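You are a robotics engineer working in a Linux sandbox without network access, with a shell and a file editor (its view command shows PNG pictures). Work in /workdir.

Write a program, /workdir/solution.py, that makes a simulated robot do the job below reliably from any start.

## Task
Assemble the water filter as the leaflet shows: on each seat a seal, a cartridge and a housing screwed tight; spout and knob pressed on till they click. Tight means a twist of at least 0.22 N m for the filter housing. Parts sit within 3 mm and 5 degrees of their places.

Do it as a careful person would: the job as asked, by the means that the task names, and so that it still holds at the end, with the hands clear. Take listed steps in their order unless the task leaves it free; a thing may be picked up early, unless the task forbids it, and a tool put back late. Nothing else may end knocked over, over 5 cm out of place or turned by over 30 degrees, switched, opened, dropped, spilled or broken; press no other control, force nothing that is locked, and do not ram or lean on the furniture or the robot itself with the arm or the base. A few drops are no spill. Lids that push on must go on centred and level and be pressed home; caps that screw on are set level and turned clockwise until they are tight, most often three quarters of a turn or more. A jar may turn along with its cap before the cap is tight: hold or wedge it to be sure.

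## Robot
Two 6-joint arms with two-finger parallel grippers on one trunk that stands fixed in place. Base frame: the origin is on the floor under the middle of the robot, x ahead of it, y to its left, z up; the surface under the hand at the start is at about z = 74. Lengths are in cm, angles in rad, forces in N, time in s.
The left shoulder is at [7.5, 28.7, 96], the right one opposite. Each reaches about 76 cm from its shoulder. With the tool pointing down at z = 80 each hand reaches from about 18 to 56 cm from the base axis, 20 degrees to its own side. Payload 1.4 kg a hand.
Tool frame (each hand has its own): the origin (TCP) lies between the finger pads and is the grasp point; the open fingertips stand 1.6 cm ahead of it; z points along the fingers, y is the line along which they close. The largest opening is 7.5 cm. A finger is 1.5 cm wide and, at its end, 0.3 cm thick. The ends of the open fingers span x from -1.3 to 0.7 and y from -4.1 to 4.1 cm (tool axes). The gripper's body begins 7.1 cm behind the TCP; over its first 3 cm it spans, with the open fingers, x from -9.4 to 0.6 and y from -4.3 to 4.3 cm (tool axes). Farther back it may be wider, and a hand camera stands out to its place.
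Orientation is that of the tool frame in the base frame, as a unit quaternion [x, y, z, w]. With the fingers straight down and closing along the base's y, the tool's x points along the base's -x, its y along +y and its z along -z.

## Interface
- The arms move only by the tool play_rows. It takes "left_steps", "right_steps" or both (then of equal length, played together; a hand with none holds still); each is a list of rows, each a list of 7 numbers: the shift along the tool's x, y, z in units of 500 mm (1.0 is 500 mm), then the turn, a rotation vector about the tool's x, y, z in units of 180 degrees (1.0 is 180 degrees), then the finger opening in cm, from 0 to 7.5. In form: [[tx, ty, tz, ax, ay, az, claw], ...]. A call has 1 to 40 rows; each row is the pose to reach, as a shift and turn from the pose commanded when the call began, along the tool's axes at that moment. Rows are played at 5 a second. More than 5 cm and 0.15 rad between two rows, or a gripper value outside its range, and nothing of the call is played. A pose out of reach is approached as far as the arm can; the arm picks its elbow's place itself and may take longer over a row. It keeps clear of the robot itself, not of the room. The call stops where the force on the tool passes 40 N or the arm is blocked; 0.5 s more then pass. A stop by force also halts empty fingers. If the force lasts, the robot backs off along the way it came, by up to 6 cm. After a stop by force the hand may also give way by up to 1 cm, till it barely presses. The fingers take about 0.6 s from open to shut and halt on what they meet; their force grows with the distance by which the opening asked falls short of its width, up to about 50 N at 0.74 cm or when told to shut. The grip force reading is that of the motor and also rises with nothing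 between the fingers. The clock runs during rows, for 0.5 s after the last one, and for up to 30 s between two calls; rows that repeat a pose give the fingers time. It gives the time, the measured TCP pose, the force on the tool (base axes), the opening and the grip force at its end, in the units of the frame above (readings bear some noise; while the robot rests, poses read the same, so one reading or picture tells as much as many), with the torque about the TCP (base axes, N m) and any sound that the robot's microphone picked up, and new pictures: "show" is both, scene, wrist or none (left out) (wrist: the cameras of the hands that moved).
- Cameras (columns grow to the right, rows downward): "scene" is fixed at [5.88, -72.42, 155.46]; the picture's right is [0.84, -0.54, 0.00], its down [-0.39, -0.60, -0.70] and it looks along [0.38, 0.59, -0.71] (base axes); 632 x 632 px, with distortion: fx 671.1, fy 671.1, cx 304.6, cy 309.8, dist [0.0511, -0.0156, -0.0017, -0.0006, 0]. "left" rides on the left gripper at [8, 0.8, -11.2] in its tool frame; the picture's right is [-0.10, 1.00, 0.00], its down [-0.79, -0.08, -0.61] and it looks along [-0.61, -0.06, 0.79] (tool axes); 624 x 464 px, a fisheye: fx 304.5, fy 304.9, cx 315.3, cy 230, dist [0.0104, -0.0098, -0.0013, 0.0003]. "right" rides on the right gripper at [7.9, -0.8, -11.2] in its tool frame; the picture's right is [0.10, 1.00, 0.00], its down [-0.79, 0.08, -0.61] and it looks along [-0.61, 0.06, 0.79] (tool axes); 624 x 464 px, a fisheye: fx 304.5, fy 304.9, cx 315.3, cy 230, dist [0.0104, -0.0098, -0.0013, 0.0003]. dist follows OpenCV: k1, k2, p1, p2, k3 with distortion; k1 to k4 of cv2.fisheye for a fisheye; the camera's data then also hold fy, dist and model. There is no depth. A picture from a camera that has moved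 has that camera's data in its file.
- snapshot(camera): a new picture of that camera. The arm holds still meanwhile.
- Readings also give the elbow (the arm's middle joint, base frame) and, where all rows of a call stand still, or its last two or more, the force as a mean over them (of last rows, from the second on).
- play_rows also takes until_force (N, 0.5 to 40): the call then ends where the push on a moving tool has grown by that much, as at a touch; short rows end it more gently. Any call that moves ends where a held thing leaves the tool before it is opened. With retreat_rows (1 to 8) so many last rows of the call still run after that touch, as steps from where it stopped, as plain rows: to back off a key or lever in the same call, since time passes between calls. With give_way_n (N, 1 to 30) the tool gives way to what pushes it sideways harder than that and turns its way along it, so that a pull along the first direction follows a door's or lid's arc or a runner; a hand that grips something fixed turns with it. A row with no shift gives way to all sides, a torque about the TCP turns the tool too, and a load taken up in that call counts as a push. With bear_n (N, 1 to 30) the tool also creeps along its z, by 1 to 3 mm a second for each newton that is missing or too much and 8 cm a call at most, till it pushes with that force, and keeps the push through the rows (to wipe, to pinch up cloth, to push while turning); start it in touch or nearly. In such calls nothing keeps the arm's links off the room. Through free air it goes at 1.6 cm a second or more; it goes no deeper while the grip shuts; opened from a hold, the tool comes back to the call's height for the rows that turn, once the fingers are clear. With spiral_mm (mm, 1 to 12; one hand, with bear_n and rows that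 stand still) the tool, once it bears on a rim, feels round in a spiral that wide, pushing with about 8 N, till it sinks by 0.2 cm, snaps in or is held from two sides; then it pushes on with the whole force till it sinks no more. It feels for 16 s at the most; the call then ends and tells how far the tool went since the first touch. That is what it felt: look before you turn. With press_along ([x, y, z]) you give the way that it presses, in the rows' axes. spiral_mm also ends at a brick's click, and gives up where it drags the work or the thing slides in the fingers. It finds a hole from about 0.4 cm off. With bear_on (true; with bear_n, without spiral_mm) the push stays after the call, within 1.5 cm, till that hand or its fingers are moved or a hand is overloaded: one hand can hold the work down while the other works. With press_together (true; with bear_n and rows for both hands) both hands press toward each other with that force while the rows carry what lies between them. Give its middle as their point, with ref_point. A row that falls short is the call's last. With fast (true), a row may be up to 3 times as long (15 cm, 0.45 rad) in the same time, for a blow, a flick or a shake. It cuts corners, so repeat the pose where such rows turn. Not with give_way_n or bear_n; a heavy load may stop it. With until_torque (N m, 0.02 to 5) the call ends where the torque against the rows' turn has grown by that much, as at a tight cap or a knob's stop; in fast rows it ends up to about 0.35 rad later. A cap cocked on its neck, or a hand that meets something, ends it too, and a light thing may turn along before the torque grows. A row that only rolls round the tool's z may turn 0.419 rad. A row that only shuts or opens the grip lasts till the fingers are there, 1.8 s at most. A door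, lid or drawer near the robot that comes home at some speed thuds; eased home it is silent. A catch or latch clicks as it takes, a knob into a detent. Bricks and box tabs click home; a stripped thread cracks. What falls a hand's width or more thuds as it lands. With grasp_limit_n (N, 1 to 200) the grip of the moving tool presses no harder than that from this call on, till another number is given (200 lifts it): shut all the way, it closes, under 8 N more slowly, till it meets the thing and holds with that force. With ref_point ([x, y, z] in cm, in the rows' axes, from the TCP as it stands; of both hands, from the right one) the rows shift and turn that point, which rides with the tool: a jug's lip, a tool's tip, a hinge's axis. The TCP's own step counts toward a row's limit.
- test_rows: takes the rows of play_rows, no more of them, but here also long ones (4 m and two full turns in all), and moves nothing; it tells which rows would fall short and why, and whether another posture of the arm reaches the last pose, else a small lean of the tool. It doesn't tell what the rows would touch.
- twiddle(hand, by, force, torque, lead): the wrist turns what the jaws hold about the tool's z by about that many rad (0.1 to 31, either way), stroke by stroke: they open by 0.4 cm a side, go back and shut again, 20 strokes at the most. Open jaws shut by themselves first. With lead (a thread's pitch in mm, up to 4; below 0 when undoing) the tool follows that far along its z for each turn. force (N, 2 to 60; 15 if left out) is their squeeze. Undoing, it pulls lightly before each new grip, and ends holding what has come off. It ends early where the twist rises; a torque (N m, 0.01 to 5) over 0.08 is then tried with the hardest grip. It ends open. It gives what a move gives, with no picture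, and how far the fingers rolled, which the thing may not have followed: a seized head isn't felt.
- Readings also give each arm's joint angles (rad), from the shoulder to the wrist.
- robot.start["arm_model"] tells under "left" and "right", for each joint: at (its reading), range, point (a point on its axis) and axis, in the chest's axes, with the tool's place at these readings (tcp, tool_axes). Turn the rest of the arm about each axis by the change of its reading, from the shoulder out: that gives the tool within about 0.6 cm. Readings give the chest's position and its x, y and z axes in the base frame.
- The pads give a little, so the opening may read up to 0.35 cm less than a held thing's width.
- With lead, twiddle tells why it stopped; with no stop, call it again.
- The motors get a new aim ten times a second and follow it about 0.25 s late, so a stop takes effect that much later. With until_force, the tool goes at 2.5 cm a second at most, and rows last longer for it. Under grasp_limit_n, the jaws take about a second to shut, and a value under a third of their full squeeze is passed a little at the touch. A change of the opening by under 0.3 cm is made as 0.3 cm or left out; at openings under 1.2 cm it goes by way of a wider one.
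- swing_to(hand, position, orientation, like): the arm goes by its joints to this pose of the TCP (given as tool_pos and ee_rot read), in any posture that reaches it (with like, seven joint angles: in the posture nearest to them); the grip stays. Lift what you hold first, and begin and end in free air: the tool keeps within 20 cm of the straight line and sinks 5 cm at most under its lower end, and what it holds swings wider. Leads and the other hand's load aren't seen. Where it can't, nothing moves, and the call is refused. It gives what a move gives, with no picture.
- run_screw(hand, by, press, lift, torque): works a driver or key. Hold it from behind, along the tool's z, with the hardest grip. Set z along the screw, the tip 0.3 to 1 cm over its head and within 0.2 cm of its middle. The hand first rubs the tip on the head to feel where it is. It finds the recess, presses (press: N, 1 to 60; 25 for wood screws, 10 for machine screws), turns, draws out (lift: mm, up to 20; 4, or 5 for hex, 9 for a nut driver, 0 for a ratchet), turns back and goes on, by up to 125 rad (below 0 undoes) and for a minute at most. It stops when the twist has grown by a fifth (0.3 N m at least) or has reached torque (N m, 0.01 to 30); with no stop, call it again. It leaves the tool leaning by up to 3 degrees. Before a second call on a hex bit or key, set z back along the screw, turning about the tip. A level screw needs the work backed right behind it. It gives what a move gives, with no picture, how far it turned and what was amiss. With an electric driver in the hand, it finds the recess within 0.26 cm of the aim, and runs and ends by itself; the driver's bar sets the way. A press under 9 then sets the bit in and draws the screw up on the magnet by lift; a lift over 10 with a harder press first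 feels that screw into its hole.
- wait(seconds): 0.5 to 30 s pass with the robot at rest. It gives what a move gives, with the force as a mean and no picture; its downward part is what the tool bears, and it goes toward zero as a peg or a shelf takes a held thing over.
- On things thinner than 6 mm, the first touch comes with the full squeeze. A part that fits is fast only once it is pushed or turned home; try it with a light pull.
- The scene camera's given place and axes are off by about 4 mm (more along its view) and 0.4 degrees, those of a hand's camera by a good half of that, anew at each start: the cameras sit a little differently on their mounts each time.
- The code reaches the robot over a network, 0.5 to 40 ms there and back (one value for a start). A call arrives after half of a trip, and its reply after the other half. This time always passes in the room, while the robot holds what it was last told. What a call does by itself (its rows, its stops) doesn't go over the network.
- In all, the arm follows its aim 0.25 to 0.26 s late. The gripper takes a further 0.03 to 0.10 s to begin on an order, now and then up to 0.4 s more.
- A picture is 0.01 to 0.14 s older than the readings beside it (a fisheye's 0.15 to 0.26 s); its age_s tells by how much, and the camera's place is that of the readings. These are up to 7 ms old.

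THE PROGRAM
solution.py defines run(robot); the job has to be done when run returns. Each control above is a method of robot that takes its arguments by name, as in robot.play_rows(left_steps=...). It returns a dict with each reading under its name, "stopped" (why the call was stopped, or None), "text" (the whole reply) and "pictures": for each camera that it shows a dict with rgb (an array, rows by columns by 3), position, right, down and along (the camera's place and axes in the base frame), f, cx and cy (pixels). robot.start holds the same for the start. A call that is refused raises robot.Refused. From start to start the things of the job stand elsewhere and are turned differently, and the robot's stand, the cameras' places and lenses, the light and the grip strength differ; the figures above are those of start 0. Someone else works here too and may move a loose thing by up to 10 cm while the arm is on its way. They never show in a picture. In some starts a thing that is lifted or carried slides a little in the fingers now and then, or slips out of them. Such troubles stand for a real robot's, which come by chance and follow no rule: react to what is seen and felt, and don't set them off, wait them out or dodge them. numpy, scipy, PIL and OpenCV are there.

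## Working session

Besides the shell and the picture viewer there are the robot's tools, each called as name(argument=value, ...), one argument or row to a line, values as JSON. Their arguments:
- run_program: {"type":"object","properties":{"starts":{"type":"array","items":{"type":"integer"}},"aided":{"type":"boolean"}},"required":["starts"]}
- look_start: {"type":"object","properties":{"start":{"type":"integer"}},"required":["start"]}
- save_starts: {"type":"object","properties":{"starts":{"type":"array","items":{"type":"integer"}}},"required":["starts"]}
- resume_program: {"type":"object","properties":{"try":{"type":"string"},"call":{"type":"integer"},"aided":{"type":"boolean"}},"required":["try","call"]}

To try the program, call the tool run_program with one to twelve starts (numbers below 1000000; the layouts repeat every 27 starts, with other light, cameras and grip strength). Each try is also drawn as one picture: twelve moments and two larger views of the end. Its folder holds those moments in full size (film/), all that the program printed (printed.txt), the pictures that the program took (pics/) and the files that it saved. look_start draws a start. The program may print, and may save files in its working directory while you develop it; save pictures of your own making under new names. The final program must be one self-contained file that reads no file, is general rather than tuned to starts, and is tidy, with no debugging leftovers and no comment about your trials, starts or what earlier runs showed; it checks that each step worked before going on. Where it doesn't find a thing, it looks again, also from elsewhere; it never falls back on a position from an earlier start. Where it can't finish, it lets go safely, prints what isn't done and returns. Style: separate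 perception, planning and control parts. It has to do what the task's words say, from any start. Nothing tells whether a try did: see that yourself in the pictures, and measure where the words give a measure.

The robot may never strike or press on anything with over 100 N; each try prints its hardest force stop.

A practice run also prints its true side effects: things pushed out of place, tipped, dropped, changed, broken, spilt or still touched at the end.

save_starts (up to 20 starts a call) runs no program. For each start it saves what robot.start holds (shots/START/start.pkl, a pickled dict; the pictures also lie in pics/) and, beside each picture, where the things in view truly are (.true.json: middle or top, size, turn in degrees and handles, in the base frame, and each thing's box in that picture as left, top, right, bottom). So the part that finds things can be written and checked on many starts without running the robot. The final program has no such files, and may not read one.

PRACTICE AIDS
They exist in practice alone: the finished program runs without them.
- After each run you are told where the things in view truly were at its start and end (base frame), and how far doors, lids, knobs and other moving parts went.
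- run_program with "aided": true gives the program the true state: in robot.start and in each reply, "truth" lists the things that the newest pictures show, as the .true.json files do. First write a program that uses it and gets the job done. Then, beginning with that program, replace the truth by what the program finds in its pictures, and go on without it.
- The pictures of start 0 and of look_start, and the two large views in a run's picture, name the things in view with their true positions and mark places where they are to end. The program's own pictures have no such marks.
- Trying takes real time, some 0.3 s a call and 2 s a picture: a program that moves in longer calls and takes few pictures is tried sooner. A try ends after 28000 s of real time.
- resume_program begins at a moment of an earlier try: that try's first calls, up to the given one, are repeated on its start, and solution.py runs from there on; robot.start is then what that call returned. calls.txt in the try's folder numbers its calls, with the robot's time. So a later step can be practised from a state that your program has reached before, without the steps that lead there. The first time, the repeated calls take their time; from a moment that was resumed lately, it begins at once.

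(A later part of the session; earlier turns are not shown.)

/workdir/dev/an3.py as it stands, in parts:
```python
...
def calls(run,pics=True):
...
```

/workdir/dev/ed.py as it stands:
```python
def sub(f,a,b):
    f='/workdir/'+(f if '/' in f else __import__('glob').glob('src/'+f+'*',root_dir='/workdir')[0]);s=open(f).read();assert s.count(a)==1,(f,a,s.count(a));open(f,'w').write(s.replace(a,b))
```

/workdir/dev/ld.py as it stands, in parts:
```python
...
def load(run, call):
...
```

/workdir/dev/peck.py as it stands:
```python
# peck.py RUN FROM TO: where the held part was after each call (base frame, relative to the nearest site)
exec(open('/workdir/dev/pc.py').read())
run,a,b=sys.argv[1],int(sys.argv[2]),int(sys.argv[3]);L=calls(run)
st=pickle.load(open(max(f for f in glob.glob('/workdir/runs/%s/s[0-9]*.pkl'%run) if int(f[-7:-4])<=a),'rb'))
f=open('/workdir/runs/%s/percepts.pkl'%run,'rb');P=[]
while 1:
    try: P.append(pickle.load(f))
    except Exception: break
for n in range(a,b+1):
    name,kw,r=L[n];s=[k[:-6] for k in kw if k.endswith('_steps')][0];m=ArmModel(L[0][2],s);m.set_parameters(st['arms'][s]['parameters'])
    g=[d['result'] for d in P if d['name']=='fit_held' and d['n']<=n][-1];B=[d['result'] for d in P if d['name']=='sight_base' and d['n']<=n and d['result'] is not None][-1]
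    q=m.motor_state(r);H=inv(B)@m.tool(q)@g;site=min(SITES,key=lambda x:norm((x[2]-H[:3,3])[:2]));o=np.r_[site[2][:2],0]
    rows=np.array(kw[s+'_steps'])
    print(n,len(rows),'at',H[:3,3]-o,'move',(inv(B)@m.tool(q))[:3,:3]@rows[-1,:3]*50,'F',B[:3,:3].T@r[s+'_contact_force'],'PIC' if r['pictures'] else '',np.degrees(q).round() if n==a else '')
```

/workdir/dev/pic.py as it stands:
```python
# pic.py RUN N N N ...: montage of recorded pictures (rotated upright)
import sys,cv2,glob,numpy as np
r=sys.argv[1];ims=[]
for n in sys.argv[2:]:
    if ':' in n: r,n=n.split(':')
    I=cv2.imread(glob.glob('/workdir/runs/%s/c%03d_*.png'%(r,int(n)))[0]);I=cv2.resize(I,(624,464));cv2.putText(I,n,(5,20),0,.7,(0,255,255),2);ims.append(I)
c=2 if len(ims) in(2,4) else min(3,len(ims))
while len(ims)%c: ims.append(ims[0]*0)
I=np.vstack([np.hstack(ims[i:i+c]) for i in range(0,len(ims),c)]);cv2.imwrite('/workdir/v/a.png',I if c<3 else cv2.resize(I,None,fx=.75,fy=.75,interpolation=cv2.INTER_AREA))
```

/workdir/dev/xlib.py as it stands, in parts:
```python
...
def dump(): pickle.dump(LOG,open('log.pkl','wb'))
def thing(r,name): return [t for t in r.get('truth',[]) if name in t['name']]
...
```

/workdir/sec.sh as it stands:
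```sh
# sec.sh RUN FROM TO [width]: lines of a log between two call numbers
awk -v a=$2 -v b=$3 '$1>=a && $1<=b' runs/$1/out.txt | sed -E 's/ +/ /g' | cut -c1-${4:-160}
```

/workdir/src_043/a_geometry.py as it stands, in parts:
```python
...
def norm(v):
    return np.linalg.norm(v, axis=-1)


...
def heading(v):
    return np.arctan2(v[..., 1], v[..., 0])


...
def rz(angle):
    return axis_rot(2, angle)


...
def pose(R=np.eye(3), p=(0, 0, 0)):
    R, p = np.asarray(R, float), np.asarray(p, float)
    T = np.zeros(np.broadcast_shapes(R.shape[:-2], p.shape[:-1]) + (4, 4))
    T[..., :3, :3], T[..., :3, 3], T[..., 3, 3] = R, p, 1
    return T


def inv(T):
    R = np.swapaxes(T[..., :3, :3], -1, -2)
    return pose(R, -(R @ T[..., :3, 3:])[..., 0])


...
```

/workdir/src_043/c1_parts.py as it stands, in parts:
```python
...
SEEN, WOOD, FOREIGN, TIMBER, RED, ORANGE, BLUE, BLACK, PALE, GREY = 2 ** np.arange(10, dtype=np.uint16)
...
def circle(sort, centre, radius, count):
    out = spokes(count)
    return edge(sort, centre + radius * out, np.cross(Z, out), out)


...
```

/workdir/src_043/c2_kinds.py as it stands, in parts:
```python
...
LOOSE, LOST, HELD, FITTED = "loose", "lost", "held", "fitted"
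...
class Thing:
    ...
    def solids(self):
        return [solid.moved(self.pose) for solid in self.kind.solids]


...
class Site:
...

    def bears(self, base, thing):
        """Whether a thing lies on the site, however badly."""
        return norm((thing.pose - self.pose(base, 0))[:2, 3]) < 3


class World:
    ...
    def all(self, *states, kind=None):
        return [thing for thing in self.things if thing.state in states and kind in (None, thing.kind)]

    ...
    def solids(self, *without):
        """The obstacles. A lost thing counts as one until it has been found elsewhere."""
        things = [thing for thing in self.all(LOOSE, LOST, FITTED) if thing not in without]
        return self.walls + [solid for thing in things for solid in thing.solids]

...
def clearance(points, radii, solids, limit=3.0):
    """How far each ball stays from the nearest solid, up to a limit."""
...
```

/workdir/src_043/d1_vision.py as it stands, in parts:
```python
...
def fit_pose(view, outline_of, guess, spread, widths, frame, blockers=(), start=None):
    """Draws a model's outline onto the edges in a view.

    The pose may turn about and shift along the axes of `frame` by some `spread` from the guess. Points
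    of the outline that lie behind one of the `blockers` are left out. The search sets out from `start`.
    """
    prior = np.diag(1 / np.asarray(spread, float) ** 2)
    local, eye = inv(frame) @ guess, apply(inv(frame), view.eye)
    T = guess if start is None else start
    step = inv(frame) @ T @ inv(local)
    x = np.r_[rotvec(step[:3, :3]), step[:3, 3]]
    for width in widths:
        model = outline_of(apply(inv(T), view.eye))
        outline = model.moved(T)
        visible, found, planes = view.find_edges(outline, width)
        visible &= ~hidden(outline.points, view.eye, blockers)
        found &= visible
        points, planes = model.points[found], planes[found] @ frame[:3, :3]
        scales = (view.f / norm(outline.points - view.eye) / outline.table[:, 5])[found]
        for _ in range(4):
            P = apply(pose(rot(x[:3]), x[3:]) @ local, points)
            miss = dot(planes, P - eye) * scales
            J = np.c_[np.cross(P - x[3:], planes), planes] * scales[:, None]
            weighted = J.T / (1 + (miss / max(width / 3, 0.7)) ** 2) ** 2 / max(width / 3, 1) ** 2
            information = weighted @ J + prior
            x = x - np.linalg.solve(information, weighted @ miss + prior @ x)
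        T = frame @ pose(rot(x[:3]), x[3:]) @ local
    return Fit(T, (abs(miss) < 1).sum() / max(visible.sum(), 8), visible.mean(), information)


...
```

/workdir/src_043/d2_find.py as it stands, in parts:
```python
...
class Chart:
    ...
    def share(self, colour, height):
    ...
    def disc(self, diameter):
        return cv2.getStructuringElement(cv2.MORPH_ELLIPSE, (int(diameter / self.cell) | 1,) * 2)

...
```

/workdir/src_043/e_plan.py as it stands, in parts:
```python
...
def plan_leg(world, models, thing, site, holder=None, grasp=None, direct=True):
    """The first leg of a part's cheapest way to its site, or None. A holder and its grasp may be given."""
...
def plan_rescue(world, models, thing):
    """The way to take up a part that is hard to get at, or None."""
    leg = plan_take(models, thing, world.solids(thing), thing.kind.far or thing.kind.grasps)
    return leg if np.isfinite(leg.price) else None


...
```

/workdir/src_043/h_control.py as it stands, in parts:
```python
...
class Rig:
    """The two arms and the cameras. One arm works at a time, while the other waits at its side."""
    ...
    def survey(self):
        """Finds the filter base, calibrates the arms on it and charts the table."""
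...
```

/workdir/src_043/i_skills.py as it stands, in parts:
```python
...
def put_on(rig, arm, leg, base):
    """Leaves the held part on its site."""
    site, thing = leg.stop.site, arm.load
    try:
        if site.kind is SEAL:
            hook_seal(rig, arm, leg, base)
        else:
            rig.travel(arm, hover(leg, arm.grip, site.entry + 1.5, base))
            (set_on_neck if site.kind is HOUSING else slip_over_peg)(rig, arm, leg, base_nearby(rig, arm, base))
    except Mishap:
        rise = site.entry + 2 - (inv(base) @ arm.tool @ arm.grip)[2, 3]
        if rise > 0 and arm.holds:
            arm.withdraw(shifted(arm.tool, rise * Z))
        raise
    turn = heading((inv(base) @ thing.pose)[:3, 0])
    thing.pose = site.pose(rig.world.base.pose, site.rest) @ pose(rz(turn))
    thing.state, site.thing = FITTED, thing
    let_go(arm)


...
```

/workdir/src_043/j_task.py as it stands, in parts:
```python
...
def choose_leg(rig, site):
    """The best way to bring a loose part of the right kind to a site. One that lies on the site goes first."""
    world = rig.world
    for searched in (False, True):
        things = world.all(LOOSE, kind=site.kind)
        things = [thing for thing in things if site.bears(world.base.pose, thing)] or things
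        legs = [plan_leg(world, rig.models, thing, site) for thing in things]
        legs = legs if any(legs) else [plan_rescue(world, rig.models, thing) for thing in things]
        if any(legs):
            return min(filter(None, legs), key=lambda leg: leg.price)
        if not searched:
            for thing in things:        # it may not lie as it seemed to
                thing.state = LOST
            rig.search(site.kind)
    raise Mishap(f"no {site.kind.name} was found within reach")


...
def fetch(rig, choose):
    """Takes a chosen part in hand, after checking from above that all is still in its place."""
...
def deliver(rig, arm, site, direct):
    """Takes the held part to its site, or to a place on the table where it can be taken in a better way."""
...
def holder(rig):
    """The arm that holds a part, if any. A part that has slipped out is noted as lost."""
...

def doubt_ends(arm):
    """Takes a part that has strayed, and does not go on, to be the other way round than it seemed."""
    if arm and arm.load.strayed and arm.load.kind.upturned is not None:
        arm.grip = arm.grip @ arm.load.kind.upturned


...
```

View /workdir/runs/043_start143/film.png

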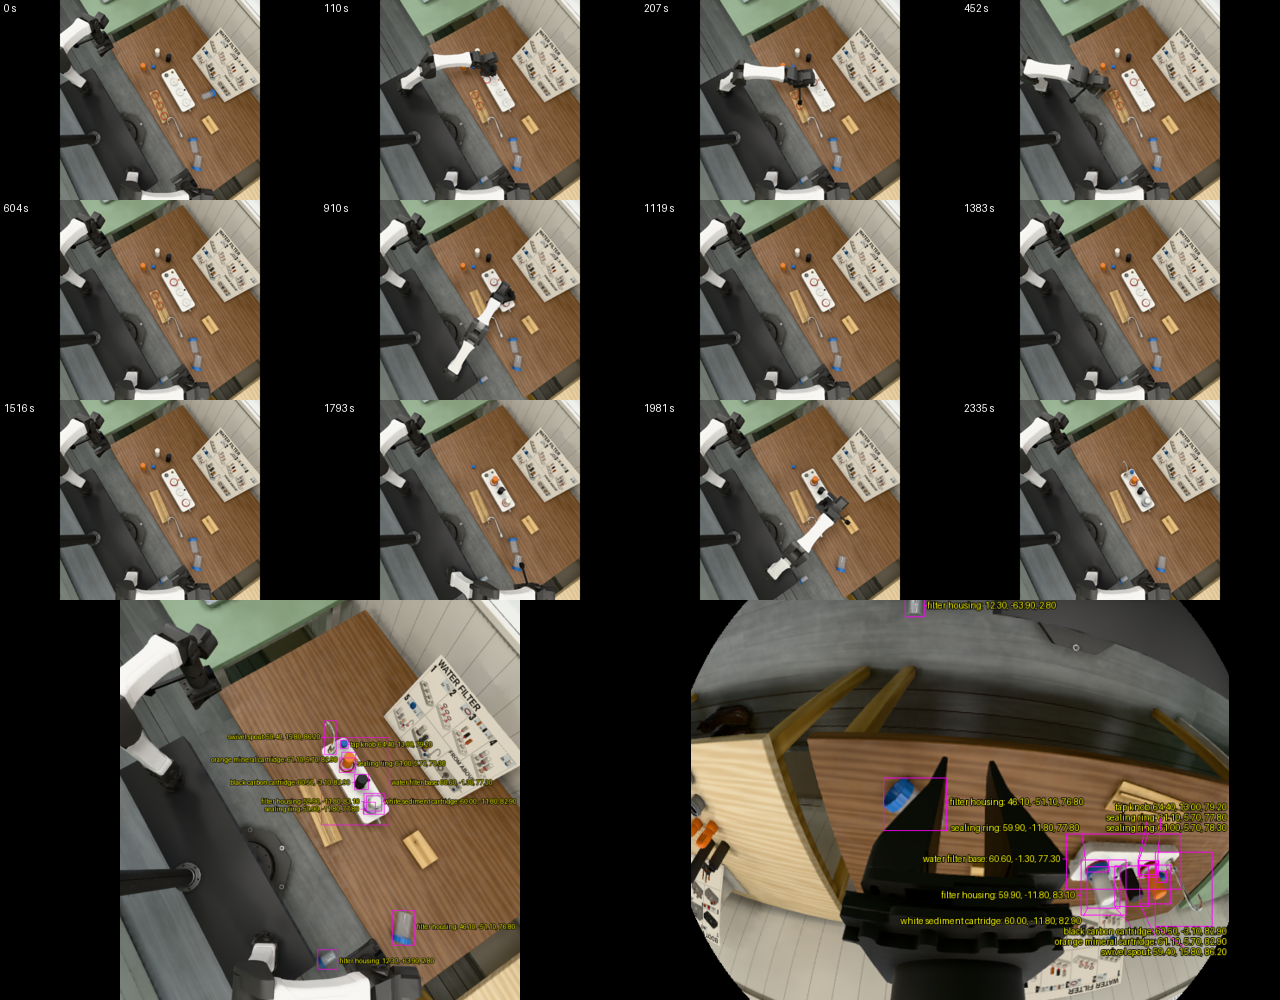

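```bash
cd /workdir; ls runs/043_start143/c0[0-3]*.png | xargs -n1 basename | tr '\n' ' '; python3 dev/pic.py 043_start143 17 18 19 30 32 33 >/dev/null 2>&1 || python3 dev/pic.py 043_start143 17 18 19 30; sh sec.sh 043_start143 16 22 200; python3 dev/peck.py 043_start143 18 23
```

```text
c000_left.png c000_right.png c000_scene.png c001_left.png c002_left.png c003_left.png c004_left.png c006_right.png c007_right.png c008_right.png c009_right.png c011_scene.png c013_right.png c014_right.png c017_right.png c018_right.png c019_right.png c025_left.png c026_left.png c029_left.png c030_left.png c031_left.png c033_left.png c034_left.png c035_left.png c036_left.png c037_left.png c038_left.png c039_left.png  16 shut w5.43 of 5.6 
 17 fit_held [0.02 -0.1 -0.06] 0.0 0.75/0.93 0.82/0.92 0.87/0.91 w5.43 
 17 plan_rest right 0.0 [76.42 -15.18 79.11] o6.7 -> [33.06 -64.55 83.62] lean49 
 18 fit_held [-0.04 -0.04 0.02] 0.0 0.85/0.92 w5.43 
 18 set_down t69
 19 fit_held [0.08 0.03 -0.07] 0.0 0.87/0.88 0.79/0.90 0.52/0.88 w5.43 
 20 let_go lag [0.09 -0.17 0.64]
 22 !! thud 
 22 ===== seal on seat 3 t82 cpu13
 22 plan_leg left 0.6 [44.7 5.61 75.74] lean37 o1.3 -> site lean38 
 22 plan_leg left 0.6 [43.47 -3.02 75.74] lean37 o1.3 -> site lean38 
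 22 plan_leg left 0.6 [42.26 -11.11 75.82] lean37 o1.3 -> site lean38 Traceback (most recent call last):
  File "/workdir/dev/peck.py", line 4, in <module>
    st=pickle.load(open(max(f for f in glob.glob('/workdir/runs/%s/s[0-9]*.pkl'%run) if int(f[-7:-4])<=a),'rb'))
                        ~~~^^^^^^^^^^^^^^^^^^^^^^^^^^^^^^^^^^^^^^^^^^^^^^^^^^^^^^^^^^^^^^^^^^^^^^^^^^^^^^
ValueError: max() iterable argument is empty
```

View /workdir/v/a.png

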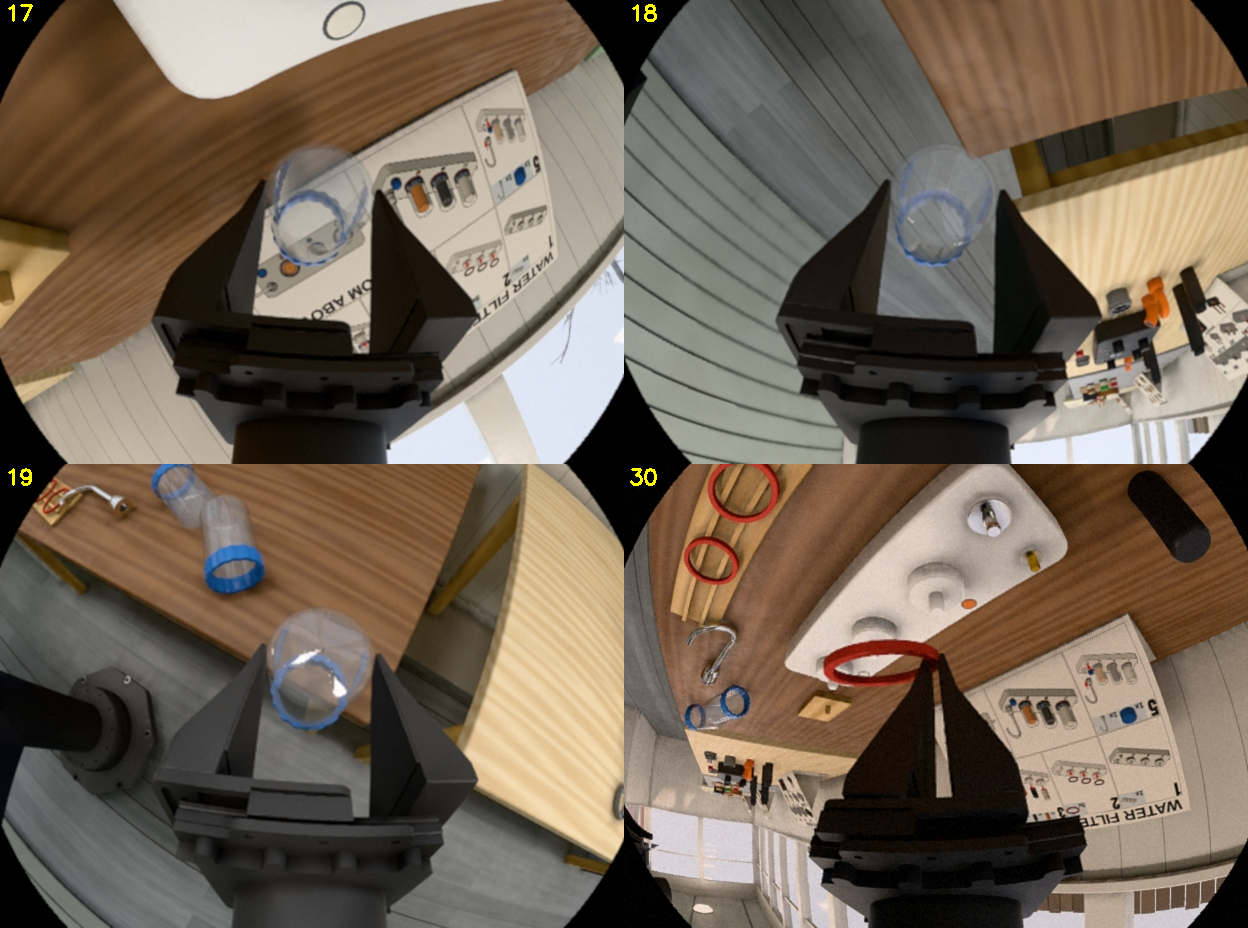

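```bash
cd /workdir; grep -n "def colours" -B2 -A22 src/d1_vision.py; grep -n "FOREIGN" src/*.py | head; grep -n "SURVEY_SHIFTS =" -B1 -A14 src/f_paths.py; ls dev; cat dev/worlds.py | head -30; ls shots | tr '\n' ' '
```

```text
70-        self.free[self.silhouette(hulls)] = 0
71-
72:    def colours(self):
73-        """The colour classes that each free pixel belongs to."""
74-        rgb = cv2.GaussianBlur(self.rgb, (0, 0), 0.8) * self.gain + 4
75-        warm, yellow, green = np.log(rgb[..., 0] / rgb[..., 1]), np.log(rgb[..., 1] / rgb[..., 2]), rgb[..., 1]
76-        black = green < 34
77-        wood = ~black & (abs(warm - 0.33) < 0.19) & (abs(yellow - 0.55) < 0.42) & (warm + yellow > 0.38)
78-        blue = ~black & (warm + yellow < -0.55)
79-        grey = ~blue & (warm + yellow < 0.38)
80-        red = ~black & (warm > 0.56) & (yellow < warm + 0.25)
81-        classes = {SEEN: True, WOOD: wood, FOREIGN: ~wood, TIMBER: wood & (green > 135) & (warm < 0.33), RED: red,
82-                   ORANGE: ~black & ~red & (warm > 0.48) & (yellow > 1.0), BLUE: blue, BLACK: black,
83-                   PALE: grey & (green > 85), GREY: grey}
84-        return sum(flag * np.uint16(mask) for flag, mask in classes.items()) * (self.free > 0)
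85-
86-    def sample(self, image, pixels):
87-        grid = pixels.reshape(-1, pixels.shape[-2], 2).astype(np.float32)
88-        values = cv2.remap(image, grid, None, cv2.INTER_LINEAR)
89-        return values.reshape(pixels.shape[:-1] + image.shape[2:])
90-
91-    def shows(self, points):
92-        ahead = (points - self.eye) @ self.camera[:3, 2] > 0
93-        return ahead & (self.sample(self.free, self.project(points)) > 250)
94-
src/c1_parts.py:15:SEEN, WOOD, FOREIGN, TIMBER, RED, ORANGE, BLUE, BLACK, PALE, GREY = 2 ** np.arange(10, dtype=np.uint16)
src/d1_vision.py:81:        classes = {SEEN: True, WOOD: wood, FOREIGN: ~wood, TIMBER: wood & (green > 135) & (warm < 0.33), RED: red,
src/d2_find.py:46:        foreign = cv2.medianBlur(np.uint8(self.share(FOREIGN, 0) > 0.55), 5)
src/d2_find.py:170:    foreign = cv2.morphologyEx(np.uint8(chart.share(FOREIGN, 0) > 0.55), cv2.MORPH_OPEN, chart.disc(3))
17-SURVEY = (((24, 12, 110), 5, 34), ((39, 16, 102), -8, 30), ((42, 44, 104), -62, 38), ((22, 38, 110), -12, 44))
18:SURVEY_SHIFTS = ((0, 0, 0), (-2, -5, 3))
19-
20-
21-def viewpoint(eye, bearing, dip):
22-    """The pose of a hand's camera that looks down by an angle; its pictures are upside down."""
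23-    return pose(rz(bearing) @ ry(dip) @ np.array([Y, Z, X]).T, eye)
24-
25-
26-def survey_poses(model, shift):
27-    """Tool poses from which a hand's camera sees the table; SURVEY lists the left one's eye, bearing and dip."""
28-    hand = HANDS[model.side]
29-    return [viewpoint(np.add(eye, shift) * [1, hand, 1], hand * bearing * DEG, dip * DEG) @ inv(model.mount)
30-            for eye, bearing, dip in SURVEY]
31-
32-
__pycache__
an.py
an2.py
an3.py
ba0.py
ba1.py
bl.py
cal1.pkl
cal1.py
cal2.py
cal3.py
col.py
collect.py
crop.py
ctl0.py
dims.py
ed.py
edge0.py
fake.py
fing.py
fr1.py
gv.py
hv.py
hv2.py
hv3.py
hv4.py
hv5.py
hv6.py
io0.py
kin.py
lag.py
lay.py
ld.py
mont.py
ov.py
p1.py
pc.py
peck.py
pic.py
pl1.py
pl2.py
pl3.py
rec.py
replay.py
st.py
st1.py
sv1.py
sv2.py
sv3.py
t1.py
t10.py
t11.py
t12.py
t13.py
t14.py
t15.py
t16.py
t17.py
t18.py
t19.py
t2.py
t20.py
t21.py
t22.py
t23.py
t3.py
t4.py
t5.py
t6.py
t7.py
t8.py
t9.py
truth.py
tw.py
vis0.py
worlds.py
wrap.py
x1.py
x10.py
x11.py
x12.py
x13.py
x14.py
x15.py
x16.py
x17.py
x18.py
x19.py
x2.py
x20.py
x21.py
x22.py
x3.py
x4.py
x5.py
x6.py
x7.py
x8.py
x9.py
xlib.py
xvis.py
zoom.py
# worlds from truth (spout side from detection where known, else both)
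from lay import full
def world_from_truth(s,side=0):
    T=full(s);w=World();b=[t for t in T if 'filter base' in t['name']][0];w.place_base(pose(rz(b['yaw']*DEG),b['centre'][:2]+[74.5])@pose(p=X))
    for t in T:
        n=t['name'];c=np.array(t['centre']);Rz=rz(t['yaw']*DEG);th=None
        if 'rest' in n: th=Thing(SEAL_REST,pose(Rz,[c[0],c[1],74]))
        elif 'holder' in n: th=Thing(HOLDER,pose(Rz,[c[0],c[1],74]))
        elif 'sealing' in n: th=Thing(SEAL,pose(Rz,c-.23*Z))
        elif 'knob' in n: th=Thing(KNOB,pose(Rz,[c[0],c[1],74]))
        elif 'cartridge' in n: th=Thing([k for k in CARTRIDGES if k.name.split()[0]==n.split()[0]][0],pose(Rz,[c[0],c[1],74]))
        elif 'housing' in n: th=Thing(HOUSING,pose(Rz@ry(t['tilt']*DEG),c)@pose(p=-5*Z))
        elif 'swivel' in n:
            R=SPOUT_TRUE[s] if s in SPOUT_TRUE else Rz@rx(t["tilt"]*DEG*(-1 if os.environ.get("FLIP") else 1))
            th=Thing(SPOUT,pose(R,c)@pose(p=[-2.5,0,-8]))
        if th and w.lacks(th.kind): w.things.append(th)
    bx=w.base.pose[0,3];w.walls=FURNITURE+[box((0,12),(-22,22),(0,32)).moved(pose(ry(15*DEG),[bx+22,w.base.pose[1,3],TABLE]))]
    front=min(t.centre[0] for t in w.things)-6
    P=box_corners(np.arange(10,100,2),np.arange(-70,70,2),[TABLE]);w.table=P[(P[:,0]>front+6.5)&(P[:,0]<bx+15)&(abs(P[:,1])<52)]
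    return w
SPOUT_TRUE={}
0 1 10 11 12 13 14 15 16 17 18 19 2 20 21 22 23 24 25 26 27 28 29 3 30 31 32 33 34 35 36 37 38 39 4 5 6 7 8 9 
```

```bash
cd /workdir; cat dev/replay.py | head -30; cat > dev/tbl.py <<'E'
# charts(run) -> rig after replaying the survey, and its chart
import sys,os,glob,pickle
exec(''.join(open(f).read() for f in sorted(glob.glob('/workdir/src/*.py'))))
class Replay:
    class Refused(Exception): pass
    def __init__(s,run):
        s.d='/workdir/runs/'+run; s.f=open(s.d+'/calls.pkl','rb'); s.n=-1; s.start=s.next()
    def next(s,**k):
        s.n+=1; r=pickle.load(s.f)[2]
        for c,p in r['pictures'].items(): p['rgb']=np.ascontiguousarray(cv2.imread(s.d+'/c%03d_%s.png'%(s.n,c))[:,:,::-1])
        return r
    play_rows=snapshot=next
_mt=map_table
def map_table(w,c):
    global CH; CH=c; _mt(w,c)
def surveyed(run):
    rig=Rig(Replay(run)); rig.survey(); return rig,CH
E
cat > /tmp/tb.py <<'E'
exec(open('/workdir/dev/tbl.py').read())
out={}
for run in sys.argv[1:]:
    rig,c=surveyed(run)
    pickle.dump(dict(wood=c.share(WOOD,0),foreign=c.share(FOREIGN,0),seen=c.share(SEEN,0),table=rig.world.table,points=c.points,things=[(t.kind.name,t.pose) for t in rig.world.things]),open('/tmp/ch_%s.pkl'%run,'wb'))
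E
(python3 /tmp/tb.py 043_start133 043_start134 043_start135 043_start136 043_start137 043_start138 & python3 /tmp/tb.py 043_start139 043_start140 043_start141 043_start142 043_start143 043_start144; wait)
cat > /tmp/tv.py <<'E'
import pickle,glob,numpy as np,cv2,sys
ims=[]
for f in sorted(glob.glob('/tmp/ch_%s.pkl'%sys.argv[1])):
    d=pickle.load(open(f,'rb'))
    im=np.uint8(np.dstack([d['foreign']*255,d['wood']*140,d['wood']*200]))
    im=cv2.resize(im,None,fx=1.5,fy=1.5,interpolation=cv2.INTER_NEAREST)
    for p in d['table']: cv2.circle(im,(int((p[1]+70)*3),int((p[0]-10)*3)),1,(255,255,255),-1)
    im=np.ascontiguousarray(im[::-1,::-1]); cv2.putText(im,f[-7:-4],(3,16),0,0.6,(0,255,255),2); ims.append(im)
while len(ims)%3: ims.append(ims[0]*0)
cv2.imwrite('/workdir/v/a.png',np.vstack([np.hstack(ims[i:i+3]) for i in range(0,len(ims),3)]))
E
python3 /tmp/tv.py '043*'
```

```text
# replay.py RUN [FROM_STATE_CALL] [STOP_CALL]: runs the current sources on a recorded try's replies; exec-able (leaves rig, L, VIEWS)
exec(open('/workdir/dev/an3.py').read());exec(compile(open('/workdir/dev/wrap.py').read(),'wrap.py','exec'))
class Stopped(BaseException): pass
def replay(name,state=0,stop=10**6,out=sys.stdout):
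    global RESUME,L,VIEWS
    L=calls(name);d='/workdir/runs/'+name;first=int(open(d+'/out.txt').readline().split()[0]) if os.path.exists(d+'/from.txt') else 0
    for n,(_,_,r) in enumerate(L):
        for c,p in r['pictures'].items(): p['file']=d+'/c%03d_%s.png'%(n+first,c)
    L=[None]*first+L;state=state or first;VIEWS={}
    class R:
        offline=1;Refused=type('Refused',(Exception,),{});start=L[state][2]
        def go(s,name,kw):
            n=_S['n']+1
            if n>=len(L) or n>stop: raise Stopped()
            k=[x for x in kw if 'steps' in x]
            if L[n][0]!=name or k and (k[0] not in L[n][1] or np.shape(kw[k[0]])!=np.shape(L[n][1][k[0]]) or abs(np.subtract(kw[k[0]],L[n][1][k[0]])).max()>.02): print('diverged at',n);raise Stopped()
            return L[n][2]
        def play_rows(s,**kw): return s.go('play_rows',kw)
        def snapshot(s,**kw): return s.go('snapshot',kw)
    RESUME=(name,state) if state else None;_S.update(n=0,depth=0,out=out);os.makedirs('/tmp/fake',exist_ok=True);os.chdir('/tmp/fake')
    try: run(R())
    except Stopped: pass
    return _S['rig']
_view=Eyes.view
def _v(s,*a):
    v=_view(s,*a);VIEWS[_S['n']]=v;return v
Eyes.view=_v
if sys.argv[0].endswith('replay.py'): replay(sys.argv[1],*map(int,sys.argv[2:]))
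```

View /workdir/v/a.png

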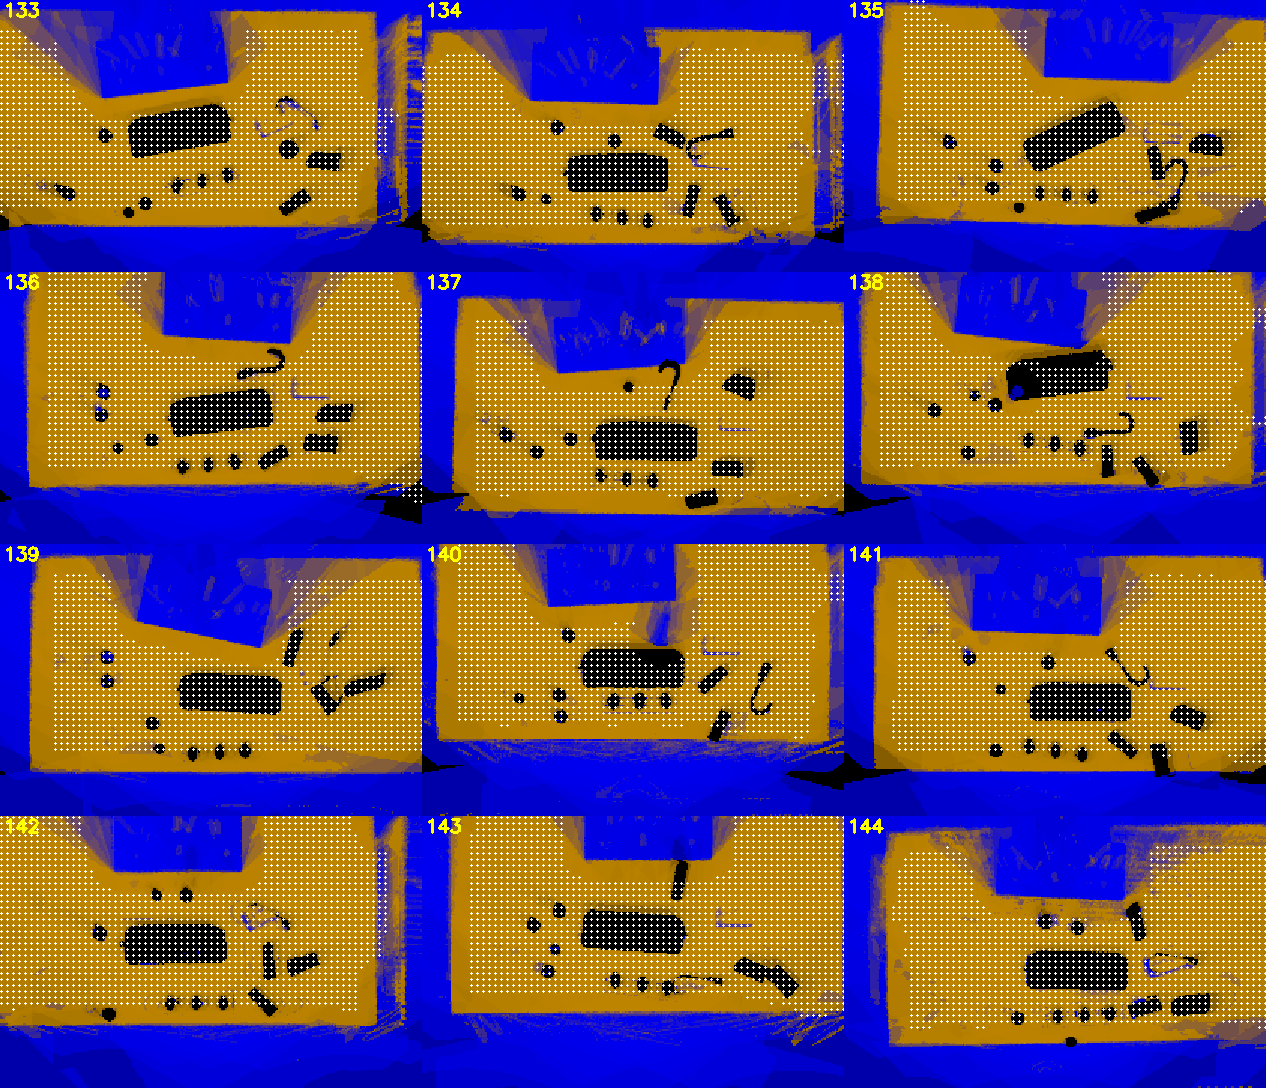

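```bash
cd /workdir; cat > /tmp/e4.py <<'E'
exec(open('/workdir/dev/ed.py').read())
sub('d2', '''    foreign = cv2.morphologyEx(np.uint8(chart.share(FOREIGN, 0) > 0.55), cv2.MORPH_OPEN, chart.disc(3))
    world.table = chart.points[::4, ::4][cv2.dilate(foreign, chart.disc(13))[::4, ::4] == 0]
''', '''    bare = clearance(chart.points + Z, 0, world.solids()[len(world.walls):]) > 2
    unsafe = cv2.morphologyEx(np.uint8(bare & (chart.share(WOOD, 0) < 0.62)), cv2.MORPH_OPEN, chart.disc(2.5))
    unsafe = cv2.dilate(unsafe, chart.disc(13), borderValue=1)
    world.table = chart.points[::4, ::4][unsafe[::4, ::4] == 0]
''')
E
python3 /tmp/e4.py; R=$(ls runs | grep -E "^04[13]_start" | tr '\n' ' '); set -- $R; (python3 /tmp/tb.py $(echo $R | cut -d' ' -f1-12) & python3 /tmp/tb.py $(echo $R | cut -d' ' -f13-24); wait); python3 /tmp/tv.py '043*'; cp v/a.png v/b.png; python3 /tmp/tv.py '041*'
```

```text
(no output)
```

View /workdir/v/b.png

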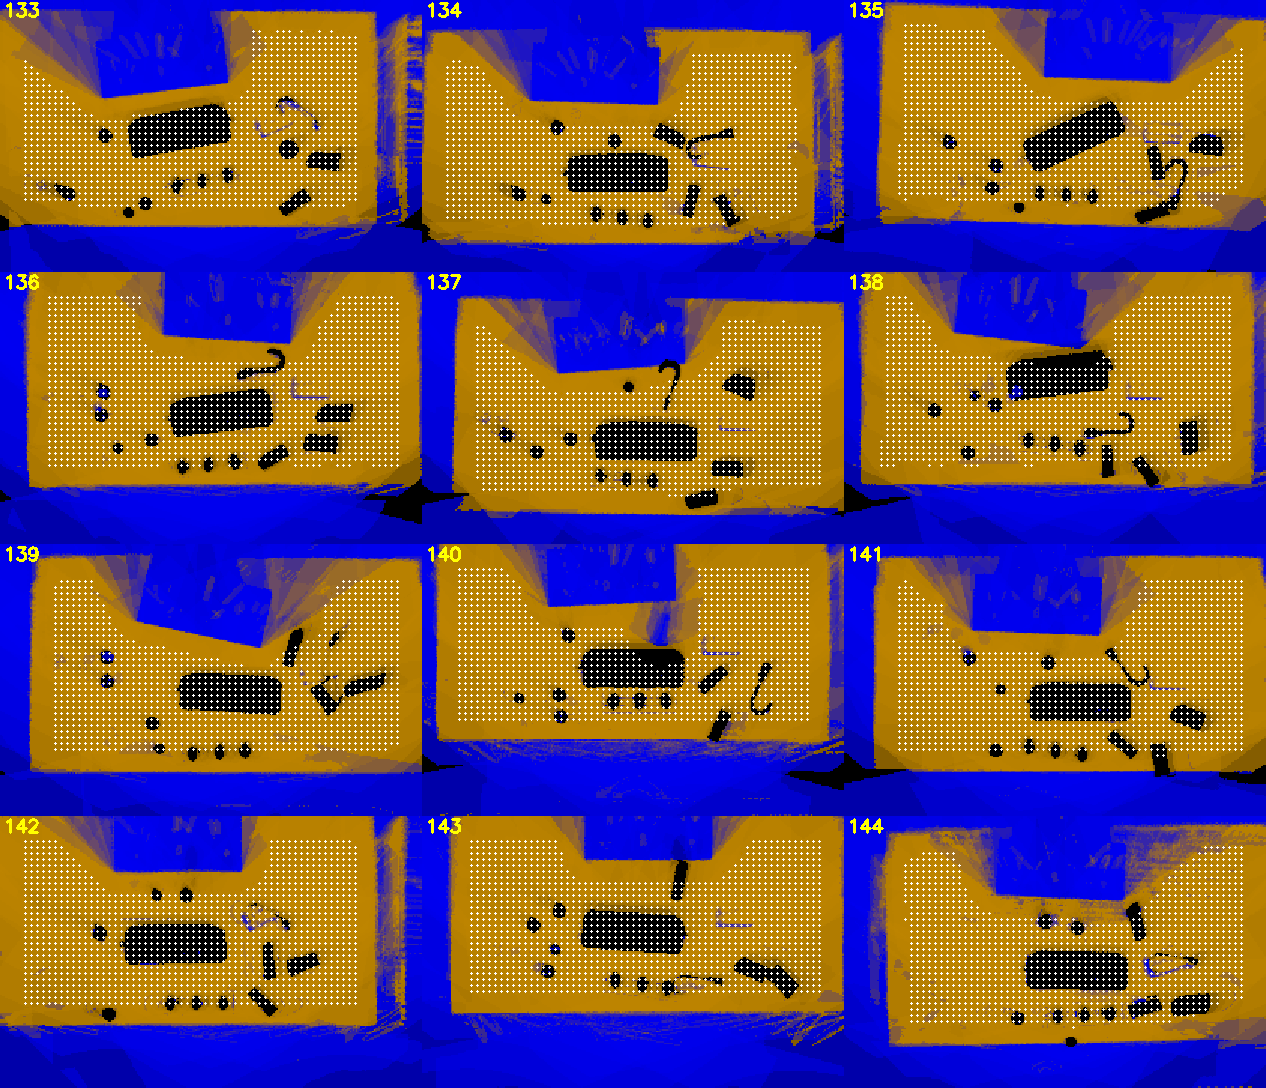

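View /workdir/v/a.png

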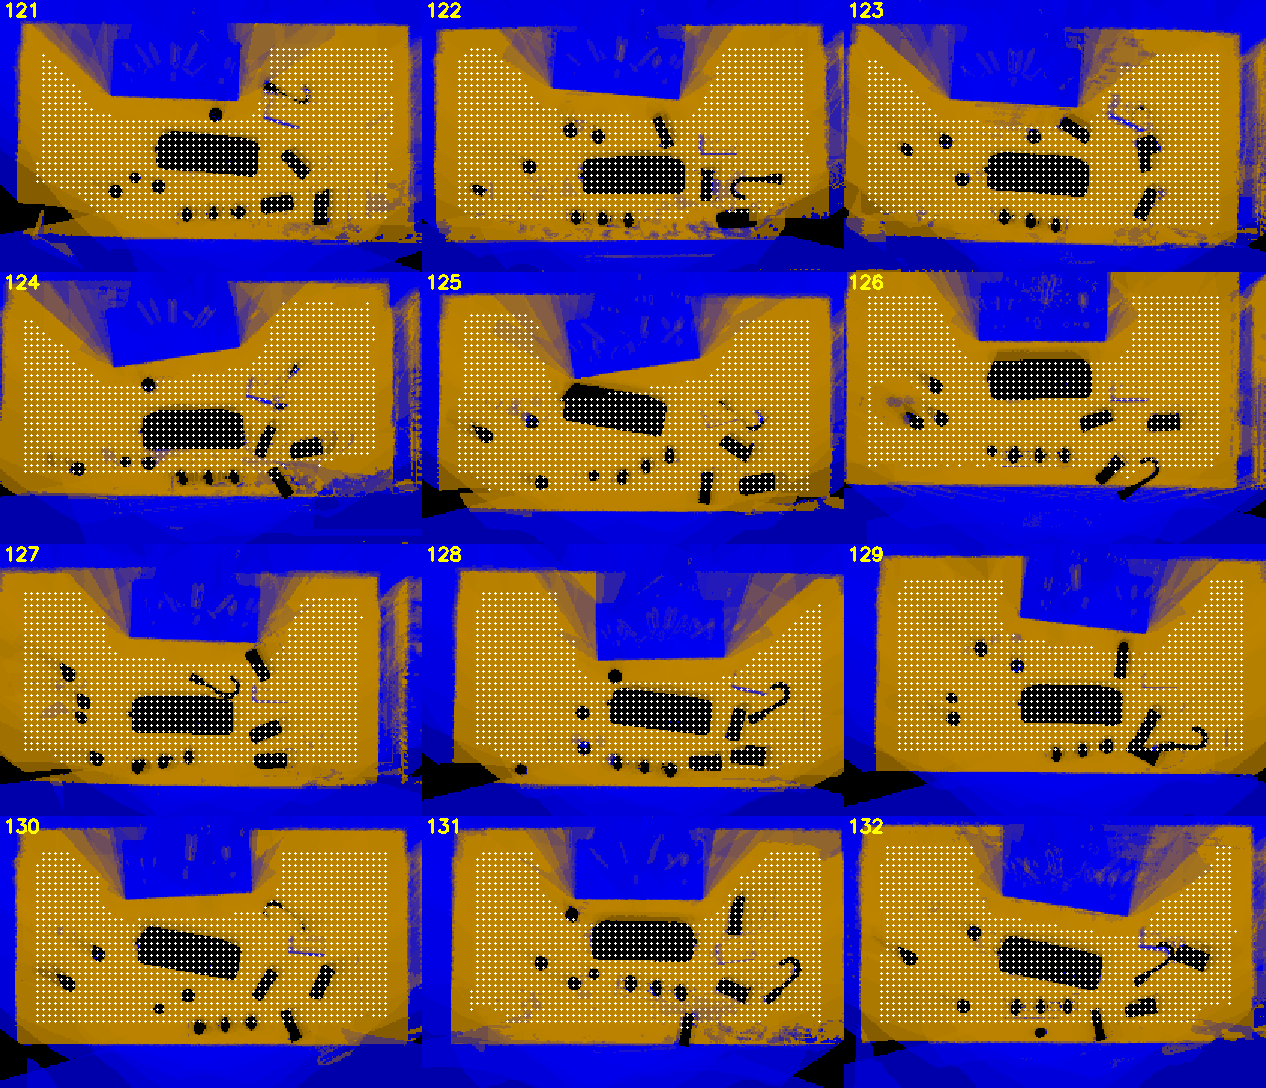

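```bash
cd /workdir; cat > /tmp/e5.py <<'E'
exec(open('/workdir/dev/ed.py').read())
sub('c2', '''    def bears(self, base, thing):
        """Whether a thing lies on the site, however badly."""
        return norm((thing.pose - self.pose(base, 0))[:2, 3]) < 3
''', '''    def bears(self, base, thing, within=3.0):
        """Whether a thing lies on the site, however badly."""
        return norm((thing.pose - self.pose(base, 0))[:2, 3]) < within

    def receive(self, base, thing, turn=0.0):
        thing.pose, thing.state, self.thing = self.pose(base, self.rest) @ pose(rz(turn)), FITTED, thing
''')
sub('i_', '''    turn = heading((inv(base) @ thing.pose)[:3, 0])
    thing.pose = site.pose(rig.world.base.pose, site.rest) @ pose(rz(turn))
    thing.state, site.thing = FITTED, thing
''', '''    site.receive(rig.world.base.pose, thing, heading((inv(base) @ thing.pose)[:3, 0]))
''')
sub('j_', '''    """The best way to bring a loose part of the right kind to a site. One that lies on the site goes first."""
    world = rig.world
    for searched in (False, True):
        things = world.all(LOOSE, kind=site.kind)
        things = [thing for thing in things if site.bears(world.base.pose, thing)] or things
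        legs = [plan_leg(world, rig.models, thing, site) for thing in things]
        legs = legs if any(legs) else [plan_rescue(world, rig.models, thing) for thing in things]
        if any(legs):
            return min(filter(None, legs), key=lambda leg: leg.price)
''', '''    """The best way to bring a loose part of the right kind to a site.

    One that lies on the site goes first. If the fingers can't get at it, it has to do where it is.
    """
    world = rig.world
    for searched in (False, True):
        landed = [thing for thing in world.all(LOOSE, kind=site.kind) if site.bears(world.base.pose, thing)]
        things = landed or world.all(LOOSE, kind=site.kind)
        legs = [plan_leg(world, rig.models, thing, site) for thing in things]
        legs = legs if any(legs) else [plan_rescue(world, rig.models, thing) for thing in things]
        if any(legs):
            return min(filter(None, legs), key=lambda leg: leg.price)
        if landed:
            return site.receive(world.base.pose, landed[0])
''')
sub('j_', '''def doubt_ends(arm):''', '''def dropped_on(world, site):
    """A part that has just slipped from the hand over a site, if any."""
    return next((thing for thing in world.all(LOST, kind=site.kind)
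                 if thing.kind.round and not thing.sought and site.bears(world.base.pose, thing, 6)), None)


def doubt_ends(arm):''')
sub('j_', '''            for _ in range(4):
                if site.thing is None:
                    if not holder(rig):
                        fetch(rig, partial(choose_leg, rig, site))
                        failures = 0
                    deliver(rig, holder(rig), site, direct=failures < 2)
''', '''            if not holder(rig) and (thing := dropped_on(rig.world, site)):
                site.receive(rig.world.base.pose, thing)
            for _ in range(4):
                if site.thing is None and not holder(rig):
                    fetch(rig, partial(choose_leg, rig, site))
                    failures = 0
                if arm := holder(rig):
                    deliver(rig, arm, site, direct=failures < 2)
''')
E
python3 /tmp/e5.py; n=$(grep -m1 "OUT OF REACH" runs/043_start137/out.txt | awk '{print $1}'); sh sec.sh 043_start137 $((n-8)) $((n+14)) 150 | grep -v fit_held; echo; for r in 139 143; do grep -B7 -A4 "not where it was" runs/043_start$r/out.txt | sed -E 's/ +/ /g' | cut -c1-130; echo; done; grep -c MISHAP runs/043*/out.txt | tr '\n' ' '; grep -h "fit_seated NONE" runs/043*/out.txt | wc -l
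```

```text
165 !! stopped in row 7 (right hand): the torque grew by the amount asked; the commanded pose is 
167 turn_once twist 1.09 rest 18 grip 28 lag [0.03 0.16 0.13] 
167 let_go lag [0.03 0.16 0.13]
171 sight_base [-0.07 0.34 0.04] 0.6 1.00/0.60 1.00/0.45 
171 fit_seated [-0. -0.01 3.61] tilt [0. 0.] yaw 0 0.79/1.00 0.80/1.00 0.71/1.00 
171 ===== housing on seat 1 t534 cpu24
171 plan_leg right 3.5 [60.81 -35.03 76.71] lean21 o7.4 -> [34.64 -36.9 77.09] lean14 
171 plan_leg right 1.3 [24.89 -22.79 76.57] lean40 o7.4 -> site lean52 
172 pick_up t540
172 follow housing [-0.4 0.3 0.26] 0.92/1.00 
173 !! OUT OF REACH
173 MISHAP the right arm stopped: out of reach
173 plan_leg right 3.5 [60.81 -35.03 76.71] lean21 o7.4 -> [34.64 -36.9 77.09] lean14 
173 plan_leg right 2.2 [24.49 -22.48 76.82] lean32 o7.4 -> site lean59 
174 pick_up t547
174 follow housing [0.01 -0.04 0.04] 0.94/1.00 
175 !! OUT OF REACH
175 MISHAP the right arm stopped: out of reach
175 plan_leg right 3.5 [60.81 -35.03 76.71] lean21 o7.4 -> [34.64 -36.9 77.09] lean14 
175 plan_leg right 2.5 [24.51 -22.52 76.86] lean26 o7.4 -> site lean68 
176 pick_up t554
176 follow housing [0.02 0.02 0.04] 0.95/1.00 
177 follow housing [-0.04 0.07 -0.05] 0.87/1.00 
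179 shut w5.48 of 5.54 
180 plan_leg right 2.0 [24.51 -22.42 80.67] lean25 o7.4 -> site lean67 
181 sight_base [-0.03 0.26 0.2] 0.5 0.97/0.70 0.96/0.54 held at [-10.93 -11.19 14.59] tilt [-2. 35.] 
181 sight_base [-0.03 0.26 0.2] 0.5 0.97/0.70 0.96/0.54 held at [-10.93 -11.19 14.59] tilt [-2. 35.] 
181 put_on t571
182 sight_base NONE 0.26/0.70 0.36/0.74 0.29/0.62 
184 sight_base [-0.31 -0.11 0.02] 0.2 0.83/0.24 held at [-11.56 0.33 5.57] tilt [0. 0.] 
185 sight_base [-0.06 0.04 0.] 0.1 0.88/0.25 held at [-11.32 0. 5.28] tilt [-0. 0.] 
186 sight_base [0.06 -0.02 -0.01] 0.1 0.89/0.25 held at [-11.51 -0.11 5.43] tilt [-0. 0.] 

106 ===== housing on seat 2 t307 cpu15
106 plan_leg right 2.5 [48.16 -37.13 76.68] lean26 o7.4 -> site lean68 
106 plan_leg right 3.4 [52.47 -49.75 76.8] lean15 o7.4 -> [32. -26.73 77.09] lean14 
106 plan_leg right 2.2 [64.87 -27.02 76.46] lean29 o7.4 -> [31.93 -28.25 80.45] lean59 
109 pick_up t317
109 follow housing [-0.56 -0.15 0.27] 0.94/1.00 
110 follow housing NONE 0.10/1.00 0.18/1.00 
110 MISHAP the housing is not where it was
110 search housing
114 add housing [72.5 -31.83 76.64] 
114 plan_leg right 2.5 [48.16 -37.13 76.68] lean26 o7.4 -> site lean68 
114 plan_leg right 3.4 [52.47 -49.75 76.8] lean15 o7.4 -> [32. -26.73 77.09] lean14 

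509 fit_seated [-0.06 0.04 4.59] tilt [-0. 0.] yaw -134 0.91/1.00 0.91/1.00 0.91/1.00 
509 ===== orange cartridge t1714 cpu48
509 plan_leg left 0.5 [48.52 28.35 77.46] lean38 o5.8 -> site lean38 
510 sight_base [0.14 -0.11 0.12] 0.2 0.96/0.52 0.93/0.47 
510 pick_up t1719
510 follow orange cartridge [0.07 0.07 0.14] 0.96/1.00 
511 follow orange cartridge NONE 0.06/1.00 0.07/1.00 
511 MISHAP the orange cartridge is not where it was
511 search orange cartridge
515 add orange cartridge [43.85 32.08 77.54] 
515 plan_leg left 0.5 [43.85 32.08 77.54] lean38 o5.8 -> site lean38 
517 sight_base [0.25 0.22 -0.09] 0.7 0.82/0.47 0.84/0.53 0.82/0.47 

runs/043_start133/out.txt:0 runs/043_start134/out.txt:0 runs/043_start135/out.txt:0 runs/043_start136/out.txt:0 runs/043_start137/out.txt:2 runs/043_start138/out.txt:0 runs/043_start139/out.txt:1 runs/043_start140/out.txt:0 runs/043_start141/out.txt:0 runs/043_start142/out.txt:0 runs/043_start143/out.txt:15 runs/043_start144/out.txt:0 1
```

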